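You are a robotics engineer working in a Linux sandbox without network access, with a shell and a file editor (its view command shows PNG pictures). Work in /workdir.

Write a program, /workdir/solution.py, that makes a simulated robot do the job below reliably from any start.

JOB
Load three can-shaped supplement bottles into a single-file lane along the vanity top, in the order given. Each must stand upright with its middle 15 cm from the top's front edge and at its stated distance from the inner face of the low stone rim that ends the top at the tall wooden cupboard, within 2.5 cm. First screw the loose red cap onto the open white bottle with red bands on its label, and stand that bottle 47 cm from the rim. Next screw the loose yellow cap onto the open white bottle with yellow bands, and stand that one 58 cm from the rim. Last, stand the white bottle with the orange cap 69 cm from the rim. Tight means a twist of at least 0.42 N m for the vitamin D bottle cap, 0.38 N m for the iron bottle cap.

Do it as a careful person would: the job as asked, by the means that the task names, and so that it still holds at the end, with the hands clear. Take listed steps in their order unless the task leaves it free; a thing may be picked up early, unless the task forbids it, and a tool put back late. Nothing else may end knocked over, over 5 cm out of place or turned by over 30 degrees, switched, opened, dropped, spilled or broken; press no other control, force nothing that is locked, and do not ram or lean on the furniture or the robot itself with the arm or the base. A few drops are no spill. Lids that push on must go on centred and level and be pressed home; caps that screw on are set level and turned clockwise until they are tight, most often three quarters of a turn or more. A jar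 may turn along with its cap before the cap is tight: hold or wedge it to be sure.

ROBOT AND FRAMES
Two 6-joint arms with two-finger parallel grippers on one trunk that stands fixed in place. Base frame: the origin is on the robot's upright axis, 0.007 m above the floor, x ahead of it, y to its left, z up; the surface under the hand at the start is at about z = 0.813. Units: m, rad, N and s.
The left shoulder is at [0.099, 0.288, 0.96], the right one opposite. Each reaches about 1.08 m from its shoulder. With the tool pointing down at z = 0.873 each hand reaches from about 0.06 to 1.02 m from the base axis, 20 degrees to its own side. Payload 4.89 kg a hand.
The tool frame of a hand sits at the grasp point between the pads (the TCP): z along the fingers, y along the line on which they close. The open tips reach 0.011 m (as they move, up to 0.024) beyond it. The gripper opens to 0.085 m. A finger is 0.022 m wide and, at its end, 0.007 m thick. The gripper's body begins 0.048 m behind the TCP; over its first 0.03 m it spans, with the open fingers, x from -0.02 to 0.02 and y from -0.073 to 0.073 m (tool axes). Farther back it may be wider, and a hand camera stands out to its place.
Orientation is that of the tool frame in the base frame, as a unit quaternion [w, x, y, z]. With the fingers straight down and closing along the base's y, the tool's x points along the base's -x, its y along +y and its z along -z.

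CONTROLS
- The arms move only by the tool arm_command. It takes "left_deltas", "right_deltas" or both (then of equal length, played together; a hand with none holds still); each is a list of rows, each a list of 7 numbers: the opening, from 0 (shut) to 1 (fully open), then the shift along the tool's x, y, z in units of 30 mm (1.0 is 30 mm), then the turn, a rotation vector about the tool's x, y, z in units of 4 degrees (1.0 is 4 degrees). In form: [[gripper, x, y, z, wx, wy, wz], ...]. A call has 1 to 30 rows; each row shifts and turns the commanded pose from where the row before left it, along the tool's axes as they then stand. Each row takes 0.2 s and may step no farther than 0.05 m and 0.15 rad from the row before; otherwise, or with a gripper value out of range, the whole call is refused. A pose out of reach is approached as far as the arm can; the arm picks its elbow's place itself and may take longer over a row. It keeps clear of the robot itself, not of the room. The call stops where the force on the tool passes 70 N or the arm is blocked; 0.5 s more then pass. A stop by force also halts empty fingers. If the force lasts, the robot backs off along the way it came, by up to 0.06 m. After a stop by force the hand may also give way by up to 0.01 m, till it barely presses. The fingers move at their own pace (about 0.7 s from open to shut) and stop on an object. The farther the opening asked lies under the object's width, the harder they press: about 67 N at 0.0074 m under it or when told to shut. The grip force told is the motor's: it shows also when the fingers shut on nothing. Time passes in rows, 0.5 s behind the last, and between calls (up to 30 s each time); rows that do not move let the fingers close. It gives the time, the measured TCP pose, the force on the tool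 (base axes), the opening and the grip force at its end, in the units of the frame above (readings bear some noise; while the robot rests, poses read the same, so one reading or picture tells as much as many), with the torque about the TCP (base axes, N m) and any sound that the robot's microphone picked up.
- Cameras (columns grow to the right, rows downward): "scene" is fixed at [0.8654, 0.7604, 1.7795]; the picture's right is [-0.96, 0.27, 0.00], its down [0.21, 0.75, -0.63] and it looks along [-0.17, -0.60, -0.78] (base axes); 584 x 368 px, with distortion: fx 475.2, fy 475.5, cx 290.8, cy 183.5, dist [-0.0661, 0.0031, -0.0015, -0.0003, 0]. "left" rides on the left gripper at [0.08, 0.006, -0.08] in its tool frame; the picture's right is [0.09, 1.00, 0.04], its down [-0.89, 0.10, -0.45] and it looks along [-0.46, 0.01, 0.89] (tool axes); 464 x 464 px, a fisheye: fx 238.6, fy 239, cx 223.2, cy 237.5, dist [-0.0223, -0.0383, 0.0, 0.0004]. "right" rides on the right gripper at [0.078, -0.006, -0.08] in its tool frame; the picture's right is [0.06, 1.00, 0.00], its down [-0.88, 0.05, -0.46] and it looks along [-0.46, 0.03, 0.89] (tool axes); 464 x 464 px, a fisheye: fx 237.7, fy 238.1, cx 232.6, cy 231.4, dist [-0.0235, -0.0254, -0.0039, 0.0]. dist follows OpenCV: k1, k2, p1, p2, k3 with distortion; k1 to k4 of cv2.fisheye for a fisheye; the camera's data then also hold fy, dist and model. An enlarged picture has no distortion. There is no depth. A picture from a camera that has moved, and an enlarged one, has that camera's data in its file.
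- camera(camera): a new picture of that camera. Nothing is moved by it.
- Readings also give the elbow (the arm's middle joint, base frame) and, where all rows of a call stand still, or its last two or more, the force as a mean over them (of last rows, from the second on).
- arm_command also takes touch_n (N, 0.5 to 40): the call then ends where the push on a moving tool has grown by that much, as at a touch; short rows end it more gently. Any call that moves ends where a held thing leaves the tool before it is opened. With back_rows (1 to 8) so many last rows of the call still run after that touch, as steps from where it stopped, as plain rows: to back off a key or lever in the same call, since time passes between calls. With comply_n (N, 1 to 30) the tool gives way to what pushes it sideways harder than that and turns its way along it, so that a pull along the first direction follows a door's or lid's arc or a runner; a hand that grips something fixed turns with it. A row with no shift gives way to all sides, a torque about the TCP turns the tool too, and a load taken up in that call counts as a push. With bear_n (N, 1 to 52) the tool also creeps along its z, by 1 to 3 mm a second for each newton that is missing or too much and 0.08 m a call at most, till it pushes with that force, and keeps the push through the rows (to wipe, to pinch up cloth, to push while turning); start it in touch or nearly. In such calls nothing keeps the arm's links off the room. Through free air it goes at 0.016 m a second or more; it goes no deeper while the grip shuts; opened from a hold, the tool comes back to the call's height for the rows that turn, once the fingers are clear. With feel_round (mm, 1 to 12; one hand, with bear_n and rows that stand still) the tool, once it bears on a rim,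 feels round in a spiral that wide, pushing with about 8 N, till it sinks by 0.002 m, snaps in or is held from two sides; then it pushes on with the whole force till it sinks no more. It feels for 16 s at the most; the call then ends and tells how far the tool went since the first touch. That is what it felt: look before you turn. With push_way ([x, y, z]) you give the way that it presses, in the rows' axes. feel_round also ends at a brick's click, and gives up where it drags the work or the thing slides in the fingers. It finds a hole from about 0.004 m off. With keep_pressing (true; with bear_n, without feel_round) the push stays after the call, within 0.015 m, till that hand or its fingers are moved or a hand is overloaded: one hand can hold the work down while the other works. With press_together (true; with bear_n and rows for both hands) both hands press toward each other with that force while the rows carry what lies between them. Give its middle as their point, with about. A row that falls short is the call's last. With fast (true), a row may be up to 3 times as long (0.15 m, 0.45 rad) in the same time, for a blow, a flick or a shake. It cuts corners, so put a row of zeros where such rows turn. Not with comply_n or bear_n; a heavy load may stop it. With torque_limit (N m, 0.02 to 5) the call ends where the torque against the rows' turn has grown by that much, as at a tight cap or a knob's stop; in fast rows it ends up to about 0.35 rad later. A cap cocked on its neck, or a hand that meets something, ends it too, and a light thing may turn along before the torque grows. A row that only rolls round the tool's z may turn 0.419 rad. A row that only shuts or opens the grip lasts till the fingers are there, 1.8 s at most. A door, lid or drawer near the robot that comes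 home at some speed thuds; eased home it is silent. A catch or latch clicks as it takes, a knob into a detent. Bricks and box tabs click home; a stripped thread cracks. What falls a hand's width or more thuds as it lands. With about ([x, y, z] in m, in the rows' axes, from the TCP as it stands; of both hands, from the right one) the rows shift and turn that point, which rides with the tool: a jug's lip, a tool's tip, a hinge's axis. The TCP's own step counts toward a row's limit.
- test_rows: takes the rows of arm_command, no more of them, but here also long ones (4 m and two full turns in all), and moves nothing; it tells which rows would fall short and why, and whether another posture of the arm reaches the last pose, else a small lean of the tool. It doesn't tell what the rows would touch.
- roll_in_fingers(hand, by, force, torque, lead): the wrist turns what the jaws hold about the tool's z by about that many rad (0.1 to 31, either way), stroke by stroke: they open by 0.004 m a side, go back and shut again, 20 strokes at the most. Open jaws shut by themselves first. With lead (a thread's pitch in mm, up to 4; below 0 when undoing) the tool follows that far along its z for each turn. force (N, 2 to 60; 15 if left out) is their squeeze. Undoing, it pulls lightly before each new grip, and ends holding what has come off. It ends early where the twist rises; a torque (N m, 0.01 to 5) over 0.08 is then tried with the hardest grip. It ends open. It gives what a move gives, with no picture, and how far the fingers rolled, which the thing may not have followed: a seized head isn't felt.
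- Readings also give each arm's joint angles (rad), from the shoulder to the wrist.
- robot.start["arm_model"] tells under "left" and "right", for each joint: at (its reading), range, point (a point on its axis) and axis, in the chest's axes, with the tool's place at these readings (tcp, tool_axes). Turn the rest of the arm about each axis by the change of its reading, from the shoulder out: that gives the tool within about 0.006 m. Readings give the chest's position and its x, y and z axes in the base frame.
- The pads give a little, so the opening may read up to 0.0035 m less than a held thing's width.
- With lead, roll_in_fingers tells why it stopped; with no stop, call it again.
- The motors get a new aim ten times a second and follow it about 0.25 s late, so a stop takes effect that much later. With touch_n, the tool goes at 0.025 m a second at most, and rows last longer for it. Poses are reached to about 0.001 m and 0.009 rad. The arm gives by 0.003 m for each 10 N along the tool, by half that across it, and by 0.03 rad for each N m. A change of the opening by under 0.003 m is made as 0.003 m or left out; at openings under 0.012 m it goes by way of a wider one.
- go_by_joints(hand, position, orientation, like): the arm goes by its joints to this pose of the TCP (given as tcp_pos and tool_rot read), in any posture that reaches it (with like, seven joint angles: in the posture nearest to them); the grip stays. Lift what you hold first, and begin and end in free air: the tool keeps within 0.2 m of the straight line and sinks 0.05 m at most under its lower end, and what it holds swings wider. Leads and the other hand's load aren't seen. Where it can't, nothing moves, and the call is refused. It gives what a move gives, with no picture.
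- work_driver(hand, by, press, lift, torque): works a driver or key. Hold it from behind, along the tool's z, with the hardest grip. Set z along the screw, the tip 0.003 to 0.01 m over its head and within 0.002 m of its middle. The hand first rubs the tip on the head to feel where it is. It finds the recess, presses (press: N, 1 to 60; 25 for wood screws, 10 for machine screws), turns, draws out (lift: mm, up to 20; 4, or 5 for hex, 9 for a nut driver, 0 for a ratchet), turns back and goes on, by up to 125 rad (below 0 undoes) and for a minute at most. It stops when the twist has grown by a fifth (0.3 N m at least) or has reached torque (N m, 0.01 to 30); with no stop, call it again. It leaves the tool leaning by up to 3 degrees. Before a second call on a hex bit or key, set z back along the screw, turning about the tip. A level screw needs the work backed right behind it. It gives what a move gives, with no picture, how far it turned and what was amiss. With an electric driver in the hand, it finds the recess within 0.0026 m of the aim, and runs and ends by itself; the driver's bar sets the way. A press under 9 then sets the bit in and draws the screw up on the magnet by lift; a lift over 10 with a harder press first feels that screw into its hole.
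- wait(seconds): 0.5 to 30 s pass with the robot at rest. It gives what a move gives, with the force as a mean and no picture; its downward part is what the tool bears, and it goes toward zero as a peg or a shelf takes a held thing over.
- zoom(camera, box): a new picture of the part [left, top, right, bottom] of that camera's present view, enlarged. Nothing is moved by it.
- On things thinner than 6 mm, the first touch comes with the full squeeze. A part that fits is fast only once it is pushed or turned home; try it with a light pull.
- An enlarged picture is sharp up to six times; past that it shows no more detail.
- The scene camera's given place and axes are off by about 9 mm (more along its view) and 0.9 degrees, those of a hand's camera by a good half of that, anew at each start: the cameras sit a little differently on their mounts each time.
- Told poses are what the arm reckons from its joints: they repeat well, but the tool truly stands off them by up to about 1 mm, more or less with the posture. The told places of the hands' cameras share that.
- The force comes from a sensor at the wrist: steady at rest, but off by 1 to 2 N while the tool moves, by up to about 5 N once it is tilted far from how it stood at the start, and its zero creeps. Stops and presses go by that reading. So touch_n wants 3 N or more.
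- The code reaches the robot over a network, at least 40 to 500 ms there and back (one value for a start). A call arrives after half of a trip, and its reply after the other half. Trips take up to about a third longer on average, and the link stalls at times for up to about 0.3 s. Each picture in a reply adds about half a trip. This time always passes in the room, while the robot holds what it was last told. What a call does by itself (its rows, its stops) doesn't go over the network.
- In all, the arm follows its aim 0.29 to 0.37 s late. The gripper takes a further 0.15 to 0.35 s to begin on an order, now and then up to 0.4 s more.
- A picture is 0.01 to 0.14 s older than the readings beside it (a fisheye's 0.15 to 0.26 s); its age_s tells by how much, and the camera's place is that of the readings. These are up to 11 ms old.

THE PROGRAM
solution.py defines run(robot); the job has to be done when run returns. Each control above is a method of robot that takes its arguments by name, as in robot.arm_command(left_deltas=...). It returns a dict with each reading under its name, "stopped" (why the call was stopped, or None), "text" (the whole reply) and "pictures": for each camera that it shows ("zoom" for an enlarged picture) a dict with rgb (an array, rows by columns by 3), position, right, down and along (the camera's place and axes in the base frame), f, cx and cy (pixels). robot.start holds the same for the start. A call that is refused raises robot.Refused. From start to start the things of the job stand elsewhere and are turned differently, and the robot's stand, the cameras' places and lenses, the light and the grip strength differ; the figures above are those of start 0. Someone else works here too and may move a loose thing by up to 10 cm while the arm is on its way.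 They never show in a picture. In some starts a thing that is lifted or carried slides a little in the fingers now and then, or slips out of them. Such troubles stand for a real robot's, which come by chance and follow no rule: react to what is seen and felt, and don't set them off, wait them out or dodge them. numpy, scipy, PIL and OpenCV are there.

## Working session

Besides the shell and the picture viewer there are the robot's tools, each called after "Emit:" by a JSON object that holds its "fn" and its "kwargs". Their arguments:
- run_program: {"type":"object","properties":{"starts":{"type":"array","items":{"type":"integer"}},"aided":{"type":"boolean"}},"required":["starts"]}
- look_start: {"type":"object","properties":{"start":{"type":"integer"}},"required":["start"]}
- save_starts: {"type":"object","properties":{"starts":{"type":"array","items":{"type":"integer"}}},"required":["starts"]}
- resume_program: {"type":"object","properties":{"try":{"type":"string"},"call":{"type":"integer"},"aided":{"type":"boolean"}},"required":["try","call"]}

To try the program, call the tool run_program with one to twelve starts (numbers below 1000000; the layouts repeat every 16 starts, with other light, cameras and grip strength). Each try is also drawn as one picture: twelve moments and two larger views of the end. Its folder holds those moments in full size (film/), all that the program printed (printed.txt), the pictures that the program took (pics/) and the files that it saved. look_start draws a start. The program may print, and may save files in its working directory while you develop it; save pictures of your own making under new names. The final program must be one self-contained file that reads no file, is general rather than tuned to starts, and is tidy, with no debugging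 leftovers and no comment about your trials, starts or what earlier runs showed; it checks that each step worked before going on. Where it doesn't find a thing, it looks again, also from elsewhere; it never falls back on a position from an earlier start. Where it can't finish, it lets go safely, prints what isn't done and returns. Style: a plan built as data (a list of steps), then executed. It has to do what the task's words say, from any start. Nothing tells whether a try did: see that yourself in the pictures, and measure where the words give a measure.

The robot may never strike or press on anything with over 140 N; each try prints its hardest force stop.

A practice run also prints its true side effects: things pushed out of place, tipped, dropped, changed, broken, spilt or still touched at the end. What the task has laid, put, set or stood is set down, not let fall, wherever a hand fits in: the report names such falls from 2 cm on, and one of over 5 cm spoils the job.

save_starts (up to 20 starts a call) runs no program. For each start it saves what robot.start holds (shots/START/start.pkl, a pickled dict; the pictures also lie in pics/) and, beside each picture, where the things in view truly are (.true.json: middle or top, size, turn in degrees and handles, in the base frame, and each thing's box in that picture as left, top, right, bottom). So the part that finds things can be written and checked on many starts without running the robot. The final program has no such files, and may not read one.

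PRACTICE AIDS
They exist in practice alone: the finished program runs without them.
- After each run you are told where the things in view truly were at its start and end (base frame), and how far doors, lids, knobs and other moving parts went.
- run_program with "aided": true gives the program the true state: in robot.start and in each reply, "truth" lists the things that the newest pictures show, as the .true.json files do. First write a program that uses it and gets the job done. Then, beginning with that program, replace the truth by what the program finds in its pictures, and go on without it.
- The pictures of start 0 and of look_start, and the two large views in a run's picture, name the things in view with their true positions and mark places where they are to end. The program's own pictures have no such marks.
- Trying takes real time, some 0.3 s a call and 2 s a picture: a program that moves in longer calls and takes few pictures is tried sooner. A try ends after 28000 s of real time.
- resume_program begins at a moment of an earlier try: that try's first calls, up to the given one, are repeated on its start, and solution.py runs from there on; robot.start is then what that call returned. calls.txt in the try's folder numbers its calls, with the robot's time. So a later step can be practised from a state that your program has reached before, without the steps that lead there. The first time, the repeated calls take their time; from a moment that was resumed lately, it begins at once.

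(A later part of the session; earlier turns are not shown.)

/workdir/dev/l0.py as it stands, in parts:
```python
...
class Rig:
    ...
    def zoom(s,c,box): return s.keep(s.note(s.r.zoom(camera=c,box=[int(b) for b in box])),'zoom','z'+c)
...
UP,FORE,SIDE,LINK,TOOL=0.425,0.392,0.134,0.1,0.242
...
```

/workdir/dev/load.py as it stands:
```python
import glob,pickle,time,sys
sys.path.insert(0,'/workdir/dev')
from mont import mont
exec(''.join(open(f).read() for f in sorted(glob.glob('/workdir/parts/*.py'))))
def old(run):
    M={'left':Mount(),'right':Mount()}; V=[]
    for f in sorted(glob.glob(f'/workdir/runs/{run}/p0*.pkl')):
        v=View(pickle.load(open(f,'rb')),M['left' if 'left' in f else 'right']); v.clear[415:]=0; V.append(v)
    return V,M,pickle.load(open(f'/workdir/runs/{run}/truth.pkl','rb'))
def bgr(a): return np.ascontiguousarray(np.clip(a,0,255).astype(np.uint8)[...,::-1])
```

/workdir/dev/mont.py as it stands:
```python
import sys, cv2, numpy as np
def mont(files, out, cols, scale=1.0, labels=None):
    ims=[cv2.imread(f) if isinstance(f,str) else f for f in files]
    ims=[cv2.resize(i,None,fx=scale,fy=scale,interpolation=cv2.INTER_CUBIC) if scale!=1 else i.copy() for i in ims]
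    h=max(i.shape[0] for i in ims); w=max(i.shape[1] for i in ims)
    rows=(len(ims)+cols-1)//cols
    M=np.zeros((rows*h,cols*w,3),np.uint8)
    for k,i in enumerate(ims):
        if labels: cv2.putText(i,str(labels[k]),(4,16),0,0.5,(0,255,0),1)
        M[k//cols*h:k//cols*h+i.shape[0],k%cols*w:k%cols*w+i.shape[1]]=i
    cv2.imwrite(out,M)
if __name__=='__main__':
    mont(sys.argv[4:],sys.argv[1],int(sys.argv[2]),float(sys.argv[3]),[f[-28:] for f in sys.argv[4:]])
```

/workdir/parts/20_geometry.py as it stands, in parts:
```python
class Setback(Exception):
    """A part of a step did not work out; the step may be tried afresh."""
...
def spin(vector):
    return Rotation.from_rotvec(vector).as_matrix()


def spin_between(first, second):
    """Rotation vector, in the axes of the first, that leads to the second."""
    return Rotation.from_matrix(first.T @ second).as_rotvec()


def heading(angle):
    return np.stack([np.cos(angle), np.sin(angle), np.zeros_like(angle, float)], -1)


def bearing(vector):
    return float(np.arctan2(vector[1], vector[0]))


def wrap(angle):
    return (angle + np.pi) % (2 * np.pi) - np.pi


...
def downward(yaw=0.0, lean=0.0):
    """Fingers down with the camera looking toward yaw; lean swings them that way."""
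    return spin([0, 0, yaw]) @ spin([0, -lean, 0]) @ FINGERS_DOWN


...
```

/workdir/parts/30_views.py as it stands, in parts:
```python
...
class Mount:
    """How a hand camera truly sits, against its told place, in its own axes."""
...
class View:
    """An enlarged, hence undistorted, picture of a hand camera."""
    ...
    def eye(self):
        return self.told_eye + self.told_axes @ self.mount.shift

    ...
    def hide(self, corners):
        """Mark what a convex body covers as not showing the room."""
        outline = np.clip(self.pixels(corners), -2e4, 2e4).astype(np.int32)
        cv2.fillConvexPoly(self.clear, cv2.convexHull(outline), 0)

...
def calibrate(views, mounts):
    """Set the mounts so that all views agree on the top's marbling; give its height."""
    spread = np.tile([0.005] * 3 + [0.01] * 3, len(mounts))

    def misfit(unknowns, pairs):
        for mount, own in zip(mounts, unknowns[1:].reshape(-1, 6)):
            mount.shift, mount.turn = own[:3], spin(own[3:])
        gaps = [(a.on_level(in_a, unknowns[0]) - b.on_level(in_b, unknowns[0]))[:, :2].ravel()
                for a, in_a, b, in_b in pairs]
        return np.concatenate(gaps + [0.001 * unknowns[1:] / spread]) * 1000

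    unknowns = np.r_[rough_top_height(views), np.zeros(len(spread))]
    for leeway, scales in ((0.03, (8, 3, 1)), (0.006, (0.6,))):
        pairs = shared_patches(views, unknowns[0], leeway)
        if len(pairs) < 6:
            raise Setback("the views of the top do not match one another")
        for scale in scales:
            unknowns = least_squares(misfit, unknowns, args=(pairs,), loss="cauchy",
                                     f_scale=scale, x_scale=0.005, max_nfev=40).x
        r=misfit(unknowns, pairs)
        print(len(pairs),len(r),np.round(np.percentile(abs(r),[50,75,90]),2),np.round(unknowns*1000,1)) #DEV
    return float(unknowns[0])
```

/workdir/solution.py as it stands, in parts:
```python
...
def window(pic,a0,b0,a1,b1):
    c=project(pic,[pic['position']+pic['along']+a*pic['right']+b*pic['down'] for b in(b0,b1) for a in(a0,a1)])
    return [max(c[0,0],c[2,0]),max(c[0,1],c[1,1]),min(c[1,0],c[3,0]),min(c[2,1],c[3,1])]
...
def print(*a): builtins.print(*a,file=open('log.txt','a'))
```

```bash
cd /workdir; cat > parts/50_arm.py <<'E'

# ---------------------------------------------------------------- the arms

FOOT = np.array([0.06, -0.42, 0.96])
UPPER_ARM, FOREARM, WRIST_SIDE, WRIST_LINK, HAND_LENGTH = 0.425, 0.392, 0.134, 0.1, 0.242
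JOINT_LOW = np.array([-2.8, -1.5, 0.25, -1.05, -2.85, -2.97])
JOINT_HIGH = np.array([2.8, 1.85, 2.7, 4.65, 2.85, 2.97])
WIDE_OPEN = 0.085
WIDE_WINDOW = (-0.75, -1.15, 0.75, 0.35)
FINGER_BALLS, HAND_BALLS = 12, 29


def tip_reach(width):
    """How far the finger tips stand beyond the TCP at this opening."""
    return float(np.sqrt(0.057 ** 2 - (width / 2 - 0.006) ** 2) - 0.0328)


def hand_balls(width):
    """Balls (x, y, z, radius) that enclose the hand, in tool axes, fingers first."""
    tip, half = tip_reach(width), width / 2
    balls = [(x, side * (half + 0.007), tip - back, 0.009)
             for side in (-1, 1) for x in (-0.004, 0.004) for back in (0.008, 0.02, 0.032)]
    for side in (-1, 1):
        balls += [(0, side * (half + 0.015), tip - 0.053, 0.02),
                  (0, side * (0.037 + 0.45 * half), tip - 0.075, 0.021),
                  (0, side * 0.051, tip - 0.097, 0.021)]
    balls += [(0, -0.014, -0.072, 0.027), (0, 0.014, -0.072, 0.027), (-0.04, 0, -0.094, 0.019),
              (-0.04, 0, -0.11, 0.019), (0.083, 0, -0.098, 0.021), (0.055, 0, -0.112, 0.014)]
    return np.array(balls + [(0, 0, -back, 0.043) for back in (0.12, 0.14, 0.165, 0.19, 0.215)])


def placed(balls, position, axes):
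    return np.column_stack([position + balls[:, :3] @ axes.T, balls[:, 3]])


class Chain:
    """Kinematics of one arm; the left is the mirror image of the right."""

    def __init__(self, name):
        self.side = 1 if name == "right" else -1
        self.mirror = np.eye(3) if name == "right" else MIRROR

    def _frames(self, joints):
        base, shoulder, elbow, wrist, swivel, roll = joints
        out, across = heading(base), heading(base + np.pi / 2)
        pitch = shoulder + elbow - wrist
        at_elbow = FOOT + UPPER_ARM * (out * np.sin(shoulder) + UP * np.cos(shoulder))
        at_wrist = at_elbow + FOREARM * (out * np.sin(shoulder + elbow)
                                         + UP * np.cos(shoulder + elbow))
        link = out * np.cos(pitch) - UP * np.sin(pitch)
        z = np.cross(across, link) * np.sin(swivel) + across * np.cos(swivel)
        x = -link * np.cos(roll) - np.cross(z, link) * np.sin(roll)
        tcp = at_wrist + WRIST_SIDE * across + WRIST_LINK * link + HAND_LENGTH * z
        return across, link, at_elbow, at_wrist, tcp, np.stack([x, np.cross(z, x), z], 1)

    def pose(self, joints):
        tcp, axes = self._frames(joints)[-2:]
        return self.mirror @ tcp, self.mirror @ axes @ self.mirror

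    def solve(self, position, axes, flipped=False):
        """Joint angles for a pose, elbow up and well inside the limits, or None."""
        x, _, z = (self.mirror @ axes @ self.mirror).T
        centre = self.mirror @ position - HAND_LENGTH * z - FOOT
        if norm(centre[:2]) < 0.2:
            return None
        base = bearing(centre) - np.arcsin(WRIST_SIDE / norm(centre[:2]))
        out, across = heading(base), heading(base + np.pi / 2)
        sign = -1 if flipped else 1
        swivel = sign * np.arccos(np.clip(z @ across, -1, 1))
        pitch = np.arctan2(-sign * (z @ out), -sign * z[2])
        link = out * np.cos(pitch) - UP * np.sin(pitch)
        wrist = centre - WRIST_LINK * link
        ahead, above = wrist @ out, wrist[2]
        bend = (ahead ** 2 + above ** 2 - UPPER_ARM ** 2 - FOREARM ** 2) / (2 * UPPER_ARM * FOREARM)
        if abs(bend) > 1 or abs(swivel) < 0.3:
            return None
        elbow = np.arccos(bend)
        shoulder = (np.arctan2(ahead, above)
                    - np.arctan2(FOREARM * np.sin(elbow), UPPER_ARM + FOREARM * bend))
        joints = np.array([base, shoulder, elbow, wrap(shoulder + elbow - pitch - 1.8) + 1.8,
                           swivel, np.arctan2(-x @ np.cross(z, link), -x @ link)])
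        return joints if np.all((joints > JOINT_LOW) & (joints < JOINT_HIGH)) else None

    def yaw(self, joints):
        """The unwrapped yaw of a hand that points straight down."""
        return self.side * (joints[0] - joints[5])

    def balls(self, joints, width):
        """Balls that enclose hand and arm, in the base frame, the hand's first."""
        across, link, at_elbow, at_wrist, tcp, axes = self._frames(joints)
        knuckle = at_wrist + WRIST_SIDE * across
        tubes = ((tcp - 0.24 * axes[:, 2], tcp - 0.265 * axes[:, 2], 0.047, 2),
                 (knuckle - 0.022 * link, knuckle + 0.06 * link, 0.047, 4),
                 (at_wrist - 0.022 * across, at_wrist + 0.09 * across, 0.047, 5),
                 (at_wrist, at_elbow, 0.048, 12),
                 (at_elbow, at_elbow + 0.16 * across, 0.068, 4),
                 (at_elbow + 0.138 * across, FOOT + 0.138 * across, 0.065, 9))
        balls = [placed(hand_balls(width), tcp, axes)]
        balls += [np.column_stack([np.linspace(start, end, count), np.full(count, radius)])
                  for start, end, radius, count in tubes]
        return np.vstack(balls) * np.append(np.diag(self.mirror), 1)


def between(start, end, step, turn):
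    """Evenly spaced poses after start, up to and including end."""
    (from_place, from_axes), (to_place, to_axes) = start, end
    vector = spin_between(from_axes, to_axes)
    count = int(np.ceil(max(norm(to_place - from_place) / step, norm(vector) / turn, 1e-9)))
    return [(from_place + (to_place - from_place) * part, from_axes @ spin(vector * part))
            for part in np.arange(1, count + 1) / count]


class Arm:
    """One arm with its gripper and camera."""

    def __init__(self, robot, name, readings):
        self.robot, self.name, self.readings = robot, name, readings
        self.chain, self.mount = Chain(name), Mount()
        self.fisheye = robot.start["pictures"][name]
        self.width = WIDE_OPEN

    def read(self, what):
        return np.array(self.readings[f"{self.name}_{what}"], float)

    @property
    def position(self):
        return self.read("tcp_pos")

    @property
    def axes(self):
        return Rotation.from_quat(np.roll(self.read("tool_rot"), -1)).as_matrix()

    @property
    def joints(self):
        return np.delete(self.read("joint angles"), 2)

    @property
    def opening(self):
        return float(self.read("opening"))

    @property
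    def balls(self):
        return self.chain.balls(self.joints, self.opening)

    def _note(self, reply):
        self.readings.update(reply)
        return reply["stopped"]

    def row(self, shift=(0, 0, 0), turn=(0, 0, 0)):
        row = np.r_[self.width / WIDE_OPEN, np.divide(shift, 0.03), np.degrees(turn) / 4]
        return row.tolist()

    def play(self, rows, **options):
        """Run rows; give the reason if they were stopped."""
        for first in range(0, len(rows), 30):
            deltas = {f"{self.name}_deltas": rows[first:first + 30]}
            stopped = self._note(self.robot.arm_command(**deltas, **options))
            if stopped:
                return stopped
        return None

    def rest(self, seconds=0.5):
        self._note(self.robot.wait(seconds=seconds))

    def follow(self, poses, speed=0.2, **options):
        """Move in straight lines through the poses; give the reason for a stop."""
        rows, last = [], (self.position, self.axes)
        for pose in poses:
            for place, axes in between(last, pose, 0.2 * speed, 0.13):
                rows.append(self.row(last[1].T @ (place - last[0]), spin_between(last[1], axes)))
                last = place, axes
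        return self.play(rows + [self.row()] * 2, **options)

    def glide(self, position, axes=None, speed=0.2, **options):
        """Move in a straight line through free air."""
        stopped = self.follow([(position, self.axes if axes is None else axes)], speed, **options)
        if stopped or norm(self.position - position) > 0.01:
            raise Setback(f"the {self.name} hand was held up: {stopped or 'it fell short'}")

    def touch(self, position, force=4.0, speed=0.01):
        """Creep toward a position; tell whether something was met on the way."""
        return bool(self.follow([(position, self.axes)], speed, touch_n=force))

    def swing(self, joints):
        """Go to a posture by the joints."""
        position, axes = self.chain.pose(joints)
        stopped = self._note(self.robot.go_by_joints(
            hand=self.name, position=position.tolist(), like=np.insert(joints, 2, 0).tolist(),
            orientation=np.roll(Rotation.from_matrix(axes).as_quat(), 1).tolist()))
        if stopped:
            raise Setback(f"the {self.name} arm was held up: {stopped}")
        self.rest()

    def jaws(self, width):
        self.width = float(np.clip(width, 0, WIDE_OPEN))
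        self.play([self.row()] * 3)

    def look(self, window=WIDE_WINDOW):
        """A view of a window (left, top, right, bottom), given as slopes off the camera's axis."""
        lens = self.fisheye
        corners = np.array([[[x, y] for y in window[1::2] for x in window[0::2]]], float)
        matrix = np.array([[lens["f"], 0, lens["cx"]], [0, lens["fy"], lens["cy"]], [0, 0, 1]])
        x, y = cv2.fisheye.distortPoints(corners, matrix, np.array(lens["dist"], float))[0].T
        box = np.round([max(x[0], x[2]), max(y[0], y[1]), min(x[1], x[3]), min(y[2], y[3])])
        reply = self.robot.zoom(camera=self.name, box=box.astype(int).tolist())
        self._note(reply)
        view = View(reply["pictures"]["zoom"], self.mount)
        half, tip = self.opening / 2, tip_reach(self.opening)
        slack = 0.002 if self.mount.shift.any() else 0.014
        for side in (-1, 1):
            for wide, span, length in ((0.011, (half, half + 0.014), (tip - 0.04, tip)),
                                       (0.02, (half - 0.01, half + 0.035), (-0.06, tip - 0.038))):
                corners = itertools.product((-wide - slack, wide + slack),
                                            (side * (span[0] - slack), side * (span[1] + slack)),
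                                            (length[0], length[1] + slack))
                view.hide(self.position + np.array(list(corners)) @ self.axes.T)
        return view

    def look_at(self, point, radius):
        """A view enlarged round a point, out to about that radius."""
        ahead = self.axes.T @ (point - self.position) - self.lens_place
        x, y, z = self.lens_axes.T @ ahead
        half = float(np.clip(radius * norm(ahead) / z ** 2, 0.17, 0.75))
        x, y = np.clip([x / z, y / z], half - 1.2, 1.2 - half)
        return self.look((x - half, y - half, x + half, y + half))

E
python3 - <<'E'
import re
p='/workdir/parts/50_arm.py'; s=open(p).read()
s=s.replace('''        self.width = WIDE_OPEN

    def read''','''        self.lens_place = self.axes.T @ (self.fisheye["position"] - self.position)
        self.lens_axes = self.axes.T @ View(self.fisheye, self.mount).told_axes
        self.width = WIDE_OPEN

    def read''')
open(p,'w').write(s)
p='/workdir/parts/30_views.py'; s=open(p).read()
s=s.replace("[0.005] * 3 + [0.01] * 3","[0.005, 0.005, 0.01, 0.01, 0.01, 0.01]")
open(p,'w').write(s)
E
cat > dev/survey.py <<'E'
SURVEY = {
    "left": ((0.50, 0.50, 0, 10), (0.52, 0.32, 0, 0), (0.52, 0.12, 0, 10), (0.70, 0.08, -15, 15),
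             (0.70, 0.30, 10, 5), (0.62, 0.42, -75, 15), (0.66, 0.55, -115, 0),
             (0.70, 0.36, -150, 10), (0.70, 0.18, -140, 5), (0.80, 0.26, -150, -15),
             (0.88, 0.16, -150, -25), (0.86, 0.04, -170, -25)),
    "right": ((0.52, -0.24, 0, 10), (0.52, -0.04, 10, 5), (0.72, -0.10, 5, 15),
              (0.74, -0.26, 10, 15), (0.64, -0.26, -85, 25), (0.74, -0.16, -85, 15),
              (0.68, 0.0, -80, 25), (0.64, -0.16, 75, 15), (0.68, 0.0, 145, 5),
              (0.72, -0.22, 155, 5), (0.88, -0.24, 150, -22), (0.88, -0.12, 165, -26)),
}
E
cat > /tmp/t.py <<'E'
exec(open('/workdir/dev/load.py').read()); exec(open('/workdir/dev/survey.py').read())
for h in SURVEY:
    c=Chain(h)
    for x,y,yaw,lean in SURVEY[h]:
        q=c.solve(np.array([x,y,1.1]),downward(rad(yaw),rad(lean)))
        if q is None: print(h,x,y,None); continue
        b=c.balls(q,.085); print(h,x,y,np.round(q,2),np.round(c.pose(q)[0],3),'maxx %.2f miny %.2f minz %.2f'%((b[:,0]+b[:,3]).max(),(b[:,1]-b[:,3])[b[:,0]>.4].min(),(b[:,2]-b[:,3])[b[:,0]>.4].min()))
E
python3 /tmp/t.py
```

```text
left 0.5 0.5 [-0.53 -0.25  1.94  1.85  1.48 -0.53] [0.5 0.5 1.1] maxx 0.54 miny 0.42 minz 1.09
left 0.52 0.32 [-0.07 -0.09  1.77  1.68  1.57 -0.07] [0.52 0.32 1.1 ] maxx 0.58 miny 0.24 minz 1.09
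left 0.52 0.12 [0.36 0.03 1.71 1.9  1.63 0.35] [0.52 0.12 1.1 ] maxx 0.56 miny 0.04 minz 1.09
left 0.7 0.08 [0.31 0.4  1.29 1.95 1.58 0.04] [0.7  0.08 1.1 ] maxx 0.73 miny 0.01 minz 1.09
left 0.7 0.3 [-0.02  0.3   1.35  1.74  1.58  0.16] [0.7 0.3 1.1] maxx 0.75 miny 0.22 minz 1.09
left 0.62 0.42 [-0.36  0.1   1.59  1.66  1.31 -1.67] [0.62 0.42 1.1 ] maxx 0.69 miny 0.39 minz 1.09
left 0.66 0.55 [-0.43  0.26  1.39  1.64  1.57 -2.44] [0.66 0.55 1.1 ] maxx 0.73 miny 0.45 minz 1.09
left 0.7 0.36 [-0.14  0.42  1.13  1.39  1.51 -2.76] [0.7  0.36 1.1 ] maxx 0.81 miny 0.29 minz 1.09
left 0.7 0.18 [ 0.14  0.46  1.09  1.5   1.51 -2.31] [0.7  0.18 1.1 ] maxx 0.79 miny 0.12 minz 1.09
left 0.8 0.26 [ 0.08  0.52  1.1   1.83  1.72 -2.55] [0.8  0.26 1.1 ] maxx 0.87 miny 0.18 minz 1.09
left 0.88 0.16 [ 0.23  0.78  0.73  1.84  1.87 -2.43] [0.88 0.16 1.1 ] maxx 0.93 miny 0.06 minz 1.09
left 0.86 0.04 [ 0.35  0.82  0.68  1.88  1.78 -2.66] [0.86 0.04 1.1 ] maxx 0.91 miny -0.04 minz 1.09
right 0.52 -0.24 [ 0.11 -0.12  1.85  1.9   1.59  0.11] [ 0.52 -0.24  1.1 ] maxx 0.56 miny -0.32 minz 1.09
right 0.52 -0.04 [0.47 0.17 1.51 1.77 1.6  0.3 ] [ 0.52 -0.04  1.1 ] maxx 0.57 miny -0.29 minz 1.09
right 0.72 -0.1 [0.28 0.42 1.25 1.93 1.62 0.19] [ 0.72 -0.1   1.1 ] maxx 0.75 miny -0.36 minz 1.09
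right 0.74 -0.26 [ 0.02  0.33  1.38  1.97  1.53 -0.15] [ 0.74 -0.26  1.1 ] maxx 0.77 miny -0.48 minz 1.09
right 0.64 -0.26 [0.22 0.3  1.38 1.62 2.   1.71] [ 0.64 -0.26  1.1 ] maxx 0.72 miny -0.39 minz 1.09
right 0.74 -0.16 [0.27 0.61 0.88 1.44 1.83 1.76] [ 0.74 -0.16  1.1 ] maxx 0.82 miny -0.37 minz 1.09
right 0.68 0.0 [0.54 0.79 0.58 1.21 1.98 1.97] [0.68 0.   1.1 ] maxx 0.75 miny -0.26 minz 1.09
right 0.64 -0.16 [ 0.11  0.22  1.48  1.8   1.33 -1.18] [ 0.64 -0.16  1.1 ] maxx 0.71 miny -0.43 minz 1.09
right 0.68 0.0 [ 0.39  0.65  0.81  1.41  1.5  -2.14] [ 0.68 -0.    1.1 ] maxx 0.78 miny -0.32 minz 1.09
right 0.72 -0.22 [ 0.08  0.49  1.04  1.46  1.53 -2.62] [ 0.72 -0.22  1.1 ] maxx 0.82 miny -0.44 minz 1.09
right 0.88 -0.24 [ 0.12  0.71  0.84  1.86  1.8  -2.53] [ 0.88 -0.24  1.1 ] maxx 0.94 miny -0.43 minz 1.09
right 0.88 -0.12 [ 0.26  0.76  0.78  1.94  1.79 -2.67] [ 0.88 -0.12  1.1 ] maxx 0.93 miny -0.38 minz 1.09
```

```bash
cd /workdir; cat parts/*.py dev/survey.py > solution.py; cat >> solution.py <<'E'
import pickle
def run(robot):
    rd=dict(robot.start); A={h:Arm(robot,h,rd) for h in('left','right')}; out=[]; T={t['name']:t for t in rd.get('truth',[])}
    for h,o in(('left','right'),('right','left')):
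        A[o].swing(A[o].chain.solve(np.array([0.38,0.55 if o=='left' else -0.4,1.15]),downward()))
        for x,y,yaw,lean in SURVEY[h]:
            A[h].glide(np.array([x,y,1.1]),downward(rad(yaw),rad(lean))); A[h].rest()
            v=A[h].look(); out.append((h,rd['pictures']['zoom'],v.clear))
            T.update({t['name']:t for t in rd.get('truth',[])})
    pickle.dump((out,T),open('survey.pkl','wb'))
E
```

```text
(no output)
```

Emit:
{"fn": "run_program", "kwargs": {"starts": [0,5,10,12,14,15], "aided": true}}

```text
start 0: the program ran to its end; ended at 98 s after 76 calls; force stops 0; side effects: none; picture: runs/008_start0/film.png
truly, at the start (base frame, m): iron bottle middle [0.671, 0.345, 0.853], turned -143.0 degrees; middle of the vanity top top [0.864, 0.144, 0.813], turned -83.0 degrees; vitamin D bottle middle [0.531, 0.365, 0.857], turned 157.0 degrees; vitamin C bottle middle [0.996, -0.029, 0.85], turned -91.0 degrees; cough syrup cap middle [0.602, -0.279, 0.901], turned -143.0 degrees; antacid flip lid middle [0.65, -0.318, 0.933], turned to -0.0 degrees (shut 0.0, open 165.0); antacid bottle cap middle [0.65, -0.318, 0.926], turned -89.0 degrees; cough syrup bottle middle [0.602, -0.279, 0.86], turned -143.0 degrees; antacid bottle middle [0.65, -0.318, 0.871], turned -89.0 degrees; cream carton scrap middle [0.641, -0.402, 0.878], turned 14.0 degrees; caplet blister middle [0.634, -0.408, 0.867], turned -74.0 degrees; caplet blister middle [0.643, -0.4, 0.86], turned -67.0 degrees; caplet blister middle [0.644, -0.398, 0.853], turned -91.0 degrees; vitamin D bottle cap middle [0.732, 0.273, 0.819], turned -101.0 degrees; saline packet middle [0.745, -0.391, 0.867], turned 103.0 degrees; printer power key middle [0.815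, 0.404, 0.857], slid to -0.0 (shut 0.0, open 0.002)
truly, at the end (base frame, m): 
truly, parts that move: antacid flip lid turns from 0 (shut) to 165 (open) degrees: -0 at the start, -0 to -0 on the way, -0 at the end; printer power key slides from 0 (shut) to 2 (open) mm: -0 at the start, -0 to -0 on the way, -0 at the end; next name key slides from 0 (shut) to 2 (open) mm: -0 at the start, -0 to -0 on the way, -0 at the end; scale tare button slides from 0 (shut) to 2 (open) mm: -0 at the start, -0 to -0 on the way, -0 at the end; print key slides from 0 (shut) to 2 (open) mm: -0 at the start, -0 to -0 on the way, -0 at the end; thermometer key slides from 0 (shut) to 2 (open) mm: -0 at the start, -0 to -0 on the way, -0 at the end; tape cover turns from 0 (shut) to 115 (open) degrees: -0 at the start, -0 to -0 on the way, -0 at the end; Monday lid turns from 0 (shut) to 125 (open) degrees: -0 at the start, -0 to -0 on the way, -0 at the end

start 5: the program ran to its end; ended at 124 s after 76 calls; force stops 0; side effects: none; picture: runs/008_start5/film.png
truly, at the start (base frame, m): iron bottle middle [0.57, 0.12, 0.859], turned -80.0 degrees; middle of the vanity top top [0.815, 0.052, 0.819], turned -92.0 degrees; vitamin D bottle middle [0.569, 0.034, 0.863], turned -64.0 degrees; vitamin C bottle middle [0.923, -0.12, 0.857], turned -92.0 degrees; antacid flip lid middle [0.544, -0.368, 0.94], turned to -0.0 degrees (shut 0.0, open 165.0); cough syrup cap middle [0.492, -0.316, 0.908], turned -103.0 degrees; antacid bottle cap middle [0.545, -0.368, 0.933], turned -148.0 degrees; printer power key middle [0.781, 0.278, 0.864], slid to -0.0 (shut 0.0, open 0.002); next name key middle [0.804, 0.253, 0.864], slid to -0.0 (shut 0.0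, open 0.002); vitamin D bottle cap middle [0.691, 0.206, 0.826], turned -71.0 degrees; print key middle [0.826, 0.227, 0.864], slid to -0.0 (shut 0.0, open 0.002); cough syrup bottle middle [0.492, -0.316, 0.866], turned -103.0 degrees; antacid bottle middle [0.545, -0.368, 0.878], turned -148.0 degrees; label printer middle [0.857, 0.277, 0.841], turned -48.0 degrees; tape cover middle [0.877, 0.319, 0.863], turned to -0.0 degrees (shut 0.0, open 115.0); softgel blister middle [0.718, -0.158, 0.823], turned -62.0 degrees
truly, at the end (base frame, m): 
truly, parts that move: antacid flip lid turns from 0 (shut) to 165 (open) degrees: -0 at the start, -0 to -0 on the way, -0 at the end; printer power key slides from 0 (shut) to 2 (open) mm: -0 at the start, -0 to -0 on the way, -0 at the end; next name key slides from 0 (shut) to 2 (open) mm: -0 at the start, -0 to -0 on the way, -0 at the end; print key slides from 0 (shut) to 2 (open) mm: -0 at the start, -0 to -0 on the way, -0 at the end; tape cover turns from 0 (shut) to 115 (open) degrees: -0 at the start, -0 to -0 on the way, -0 at the end; thermometer key slides from 0 (shut) to 2 (open) mm: -0 at the start, -0 to -0 on the way, -0 at the end; scale tare button slides from 0 (shut) to 2 (open) mm: -0 at the start, -0 to -0 on the way, -0 at the end; Monday lid turns from 0 (shut) to 125 (open) degrees: -0 at the start, -0 to -0 on the way, -0 at the end

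start 10: the program ran to its end; ended at 103 s after 76 calls; force stops 0; side effects: none; picture: runs/008_start10/film.png
truly, at the start (base frame, m): iron bottle middle [0.589, 0.033, 0.865], turned -104.0 degrees; middle of the vanity top top [0.838, 0.141, 0.825], turned -83.0 degrees; vitamin D bottle middle [0.616, 0.275, 0.869], turned -32.0 degrees; vitamin C bottle middle [0.977, -0.016, 0.863], turned -77.0 degrees; antacid flip lid middle [0.625, -0.312, 0.946], turned to -0.0 degrees (shut 0.0, open 165.0); cough syrup cap middle [0.581, -0.279, 0.914], turned -141.0 degrees; antacid bottle cap middle [0.625, -0.312, 0.939], turned -144.0 degrees; cough syrup bottle middle [0.581, -0.279, 0.872], turned -141.0 degrees; antacid bottle middle [0.625, -0.312, 0.884], turned -144.0 degrees; cream carton scrap middle [0.617, -0.405, 0.891], turned 14.0 degrees; caplet blister middle [0.615, -0.405, 0.887], turned -80.0 degrees; caplet blister middle [0.609, -0.412, 0.879], turned -74.0 degrees; caplet blister middle [0.618, -0.404, 0.872], turned -67.0 degrees; caplet blister middle [0.619, -0.401, 0.865], turned -91.0 degrees; saline packet middle [0.72, -0.394, 0.879], turned 103.0 degrees; vitamin D bottle cap middle [0.706, 0.275, 0.832], turned -64.0 degrees
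truly, at the end (base frame, m): 
truly, parts that move: antacid flip lid turns from 0 (shut) to 165 (open) degrees: -0 at the start, -0 to -0 on the way, -0 at the end; printer power key slides from 0 (shut) to 2 (open) mm: -0 at the start, -0 to -0 on the way, -0 at the end; next name key slides from 0 (shut) to 2 (open) mm: -0 at the start, -0 to -0 on the way, -0 at the end; print key slides from 0 (shut) to 2 (open) mm: -0 at the start, -0 to -0 on the way, -0 at the end; thermometer key slides from 0 (shut) to 2 (open) mm: -0 at the start, -0 to -0 on the way, -0 at the end; tape cover turns from 0 (shut) to 115 (open) degrees: -0 at the start, -0 to -0 on the way, -0 at the end; scale tare button slides from 0 (shut) to 2 (open) mm: -0 at the start, -0 to -0 on the way, -0 at the end; Monday lid turns from 0 (shut) to 125 (open) degrees: -0 at the start, -0 to -0 on the way, -0 at the end

start 12: the program ran to its end; ended at 101 s after 76 calls; force stops 0; side effects: none; picture: runs/008_start12/film.png
truly, at the start (base frame, m): iron bottle middle [0.551, 0.074, 0.858], turned -9.0 degrees; middle of the vanity top top [0.85, -0.008, 0.818], turned -93.0 degrees; vitamin D bottle middle [0.584, 0.253, 0.862], turned -117.0 degrees; vitamin C bottle middle [0.945, -0.182, 0.856], turned -103.0 degrees; antacid flip lid middle [0.563, -0.422, 0.939], turned to -0.0 degrees (shut 0.0, open 165.0); cough syrup cap middle [0.521, -0.373, 0.907], turned 159.0 degrees; antacid bottle cap middle [0.563, -0.422, 0.932], turned -102.0 degrees; cough syrup bottle middle [0.521, -0.373, 0.865], turned 159.0 degrees; antacid bottle middle [0.563, -0.422, 0.877], turned -102.0 degrees; vitamin D bottle cap middle [0.731, 0.15, 0.825], turned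 -34.0 degrees; cream carton scrap middle [0.536, -0.507, 0.884], turned 4.0 degrees; softgel blister middle [0.747, -0.192, 0.822], turned -78.0 degrees; print key middle [0.848, 0.234, 0.863], slid to -0.0 (shut 0.0, open 0.002); caplet blister middle [0.538, -0.506, 0.866], turned -77.0 degrees; caplet blister middle [0.528, -0.513, 0.873], turned -84.0 degrees; caplet blister middle [0.539, -0.504, 0.858], turned -101.0 degrees
truly, at the end (base frame, m): 
truly, parts that move: antacid flip lid turns from 0 (shut) to 165 (open) degrees: -0 at the start, -0 to -0 on the way, -0 at the end; print key slides from 0 (shut) to 2 (open) mm: -0 at the start, -0 to -0 on the way, -0 at the end; thermometer key slides from 0 (shut) to 2 (open) mm: -0 at the start, -0 to -0 on the way, -0 at the end; next name key slides from 0 (shut) to 2 (open) mm: -0 at the start, -0 to -0 on the way, -0 at the end; printer power key slides from 0 (shut) to 2 (open) mm: -0 at the start, -0 to -0 on the way, -0 at the end; scale tare button slides from 0 (shut) to 2 (open) mm: -0 at the start, -0 to -0 on the way, -0 at the end; tape cover turns from 0 (shut) to 115 (open) degrees: -0 at the start, -0 to -0 on the way, -0 at the end; Monday lid turns from 0 (shut) to 125 (open) degrees: -0 at the start, -0 to -0 on the way, -0 at the end

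start 14: the program ran to its end; ended at 99 s after 76 calls; force stops 0; side effects: none; picture: runs/008_start14/film.png
truly, at the start (base frame, m): iron bottle middle [0.575, -0.053, 0.863], turned -17.0 degrees; middle of the vanity top top [0.868, 0.185, 0.823], turned -85.0 degrees; vitamin D bottle middle [0.568, 0.483, 0.867], turned -103.0 degrees; vitamin C bottle middle [0.988, 0.017, 0.86], turned -85.0 degrees; cough syrup cap middle [0.599, -0.22, 0.911], turned -130.0 degrees; antacid flip lid middle [0.654, -0.263, 0.944], turned to -0.0 degrees (shut 0.0, open 165.0); antacid bottle cap middle [0.654, -0.263, 0.936], turned -131.0 degrees; cough syrup bottle middle [0.599, -0.22, 0.87], turned -130.0 degrees; antacid bottle middle [0.654, -0.263, 0.881], turned -131.0 degrees; cream carton scrap middle [0.633, -0.356, 0.888], turned 13.0 degrees; caplet blister middle [0.632, -0.355, 0.884], turned -82.0 degrees; caplet blister middle [0.626, -0.362, 0.877], turned -76.0 degrees; caplet blister middle [0.634, -0.354, 0.87], turned -69.0 degrees; caplet blister middle [0.635, -0.352, 0.863], turned -92.0 degrees; vitamin D bottle cap middle [0.718, 0.318, 0.829], turned -136.0 degrees; saline packet middle [0.737, -0.348, 0.877], turned 102.0 degrees
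truly, at the end (base frame, m): 
truly, parts that move: antacid flip lid turns from 0 (shut) to 165 (open) degrees: -0 at the start, -0 to -0 on the way, -0 at the end; printer power key slides from 0 (shut) to 2 (open) mm: -0 at the start, -0 to -0 on the way, -0 at the end; print key slides from 0 (shut) to 2 (open) mm: -0 at the start, -0 to -0 on the way, -0 at the end; next name key slides from 0 (shut) to 2 (open) mm: -0 at the start, -0 to -0 on the way, -0 at the end; thermometer key slides from 0 (shut) to 2 (open) mm: -0 at the start, -0 to -0 on the way, -0 at the end; tape cover turns from 0 (shut) to 115 (open) degrees: -0 at the start, -0 to -0 on the way, -0 at the end; scale tare button slides from 0 (shut) to 2 (open) mm: -0 at the start, -0 to -0 on the way, -0 at the end; Monday lid turns from 0 (shut) to 125 (open) degrees: -0 at the start, -0 to -0 on the way, -0 at the end

start 15: the program ran to its end; ended at 96 s after 76 calls; force stops 0; side effects: none; picture: runs/008_start15/film.png
truly, at the start (base frame, m): iron bottle middle [0.544, 0.254, 0.863], turned 79.0 degrees; middle of the vanity top top [0.862, 0.055, 0.823], turned -90.0 degrees; vitamin D bottle middle [0.739, 0.0, 0.867], turned -133.0 degrees; vitamin C bottle middle [0.976, -0.112, 0.861], turned -82.0 degrees; antacid flip lid middle [0.608, -0.379, 0.944], turned to -0.0 degrees (shut 0.0, open 165.0); antacid bottle cap middle [0.608, -0.379, 0.937], turned -91.0 degrees; cough syrup cap middle [0.551, -0.341, 0.912], turned -176.0 degrees; antacid bottle middle [0.608, -0.379, 0.882], turned -91.0 degrees; cough syrup bottle middle [0.551, -0.341, 0.87], turned -176.0 degrees; cream carton scrap middle [0.579, -0.462, 0.889], turned 8.0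 degrees; saline packet middle [0.683, -0.463, 0.877], turned 97.0 degrees; caplet blister middle [0.581, -0.46, 0.87], turned -74.0 degrees; caplet blister middle [0.582, -0.458, 0.863], turned -97.0 degrees; saline packet middle [0.684, -0.473, 0.87], turned 97.0 degrees; saline packet middle [0.684, -0.47, 0.868], turned 96.0 degrees; swab tub lid middle [0.794, -0.422, 0.871], turned -66.0 degrees
truly, at the end (base frame, m): iron bottle middle [0.544, 0.254, 0.863], turned 79.0 degrees; vitamin D bottle middle [0.739, 0.0, 0.867], turned -133.0 degrees; vitamin C bottle middle [0.976, -0.112, 0.861], turned -82.0 degrees; vitamin C bottle cap middle [0.976, -0.112, 0.895], turned -82.0 degrees; green name panel middle [0.864, -0.197, 0.849], turned -82.0 degrees; dosing cup middle [0.877, -0.042, 0.843], turned -132.0 degrees; green carton flap middle [0.844, -0.163, 0.832], turned to 62.0 degrees (shut 0.0, open 95.0); softgel blister middle [0.86, -0.128, 0.827], turned -76.0 degrees; softgel blister middle [0.805, -0.094, 0.827], turned -99.0 degrees; antiseptic tube middle [1.029, -0.22, 0.882], turned 154.0 degrees; green medicine carton middle [0.852, -0.22, 0.834], turned -82.0 degrees; antiseptic tube cap middle [1.029, -0.22, 0.832], turned 154.0 degrees; digital thermometer middle [0.862, 0.067, 0.829], turned -101.0 degrees; thermometer key middle [0.871, 0.112, 0.834], slid to -0.0 (shut 0.0, open 0.002); iron bottle cap middle [0.748, 0.077, 0.83], turned -83.0 degrees; ibuprofen box middle [1.143, -0.145, 0.853], turned -56.0 degrees
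truly, parts that move: antacid flip lid turns from 0 (shut) to 165 (open) degrees: -0 at the start, -0 to -0 on the way, -0 at the end; thermometer key slides from 0 (shut) to 2 (open) mm: -0 at the start, -0 to -0 on the way, -0 at the end; print key slides from 0 (shut) to 2 (open) mm: -0 at the start, -0 to -0 on the way, -0 at the end; next name key slides from 0 (shut) to 2 (open) mm: -0 at the start, -0 to -0 on the way, -0 at the end; printer power key slides from 0 (shut) to 2 (open) mm: -0 at the start, -0 to -0 on the way, -0 at the end; tape cover turns from 0 (shut) to 115 (open) degrees: -0 at the start, -0 to -0 on the way, -0 at the end; scale tare button slides from 0 (shut) to 2 (open) mm: -0 at the start, -0 to -0 on the way, -0 at the end; green carton flap turns from 0 (shut) to 95 (open) degrees: 62 at the start, 62 to 62 on the way, 62 at the end
```

```bash
cd /workdir; cat >> dev/load.py <<'E'
np.set_printoptions(suppress=True,linewidth=200)
import os
def load(run,redo=False):
    out,T=pickle.load(open(f'/workdir/runs/{run}/survey.pkl','rb')); M={'left':Mount(),'right':Mount()}; V=[]
    for h,p,c in out: v=View(p,M[h]); v.clear=c; V.append(v)
    f=f'/workdir/runs/{run}/cal.pkl'
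    if redo or not os.path.exists(f):
        z=calibrate(V[:24],list(M.values())); pickle.dump((z,[(m.shift,m.turn) for m in M.values()]),open(f,'wb'))
    z,ms=pickle.load(open(f,'rb'))
    for m,(a,b) in zip(M.values(),ms): m.shift,m.turn=a,b
    return V,z,T
E
cat > /tmp/t.py <<'E'
exec(open('/workdir/dev/load.py').read())
for s in(0,5,10,12,14,15):
    t=time.time(); V,z,T=load(f'007_start{s}'); print(s,T['middle of the vanity top']['top'][2],round(z,4),round(time.time()-t,1))
    if s==10: mont([bgr(v.rgb*(0.5+0.5*v.clear[...,None])) for v in V],'/workdir/view/a.png',8,0.5)
E
ls runs; python3 /tmp/t.py
```

```text
002_start1
003_start1
004_start1
005_start1
006_start0
006_start15
006_start5
008_start0
008_start10
008_start12
008_start14
008_start15
008_start5Traceback (most recent call last):
  File "/tmp/t.py", line 3, in <module>
    t=time.time(); V,z,T=load(f'007_start{s}'); print(s,T['middle of the vanity top']['top'][2],round(z,4),round(time.time()-t,1))
                         ~~~~^^^^^^^^^^^^^^^^^
  File "<string>", line 14, in load
FileNotFoundError: [Errno 2] No such file or directory: '/workdir/runs/007_start0/survey.pkl'
```

```bash
cd /workdir; sed -i 's/007_/008_/' /tmp/t.py; python3 /tmp/t.py
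```

```text
162 7120 [0.26 0.56 1.54] [812.9  -0.7   2.8  17.5  -8.2  -8.   -3.    7.1   3.6  -0.1  -5.6   2.3   5.3]
154 6426 [0.22 0.44 0.93] [812.9  -0.8   2.8  17.5  -8.1  -7.8  -2.9   7.1   3.5  -0.   -5.7   2.3   5.2]
0 0.813 0.8129 5.9
141 5678 [0.29 0.65 1.74] [819.1   1.1  -2.3  -7.6  -6.1   1.7   4.1  -4.2   1.4  -4.9  13.3  12.5 -11.9]
141 5376 [0.25 0.52 1.06] [819.1   0.9  -2.4  -7.6  -6.5   2.2   4.4  -4.1   1.5  -4.9  13.5  12.3 -12. ]
5 0.819 0.8191 5.4
144 5006 [0.29 0.62 1.56] [825.5   5.8   4.3  -3.1  -7.1   1.5  -3.6   2.3  -3.4   2.2  11.8   2.2   6.9]
146 4796 [0.26 0.52 1.02] [825.5   5.6   4.2  -3.1  -7.3   1.8  -3.6   2.2  -3.4   2.3  12.    2.4   6.9]
10 0.825 0.8255 5.1
150 6312 [0.38 0.77 1.8 ] [818.2   5.8   0.9  -1.8  -9.2   7.9  -2.8  -3.9   0.1   4.6   3.2   4.3   2. ]
151 6180 [0.34 0.67 1.21] [818.3   5.5   0.8  -1.9  -9.6   8.7  -2.2  -3.8   0.1   4.4   3.    4.1   1.9]
12 0.818 0.8183 5.8
137 5472 [0.27 0.57 1.47] [822.9   0.2   1.6  -5.5   1.7   6.6   5.2   5.2   0.8  10.5  -1.7  -6.5  -8.8]
136 5222 [0.24 0.45 0.9 ] [823.    0.1   1.7  -5.6   1.9   6.8   5.4   5.3   0.7  10.5  -1.8  -6.8  -9. ]
14 0.823 0.823 5.1
149 5862 [0.3  0.62 1.45] [823.1   1.1  -1.2  -1.7  -4.5  -2.8  -8.9   2.3  -2.3  -1.4  -2.9 -13.3  -2.7]
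147 5572 [0.27 0.51 0.93] [823.1   1.2  -1.3  -1.8  -4.8  -2.9  -8.9   2.3  -2.3  -1.4  -2.8 -13.4  -2.7]
15 0.823 0.8231 5.2
```

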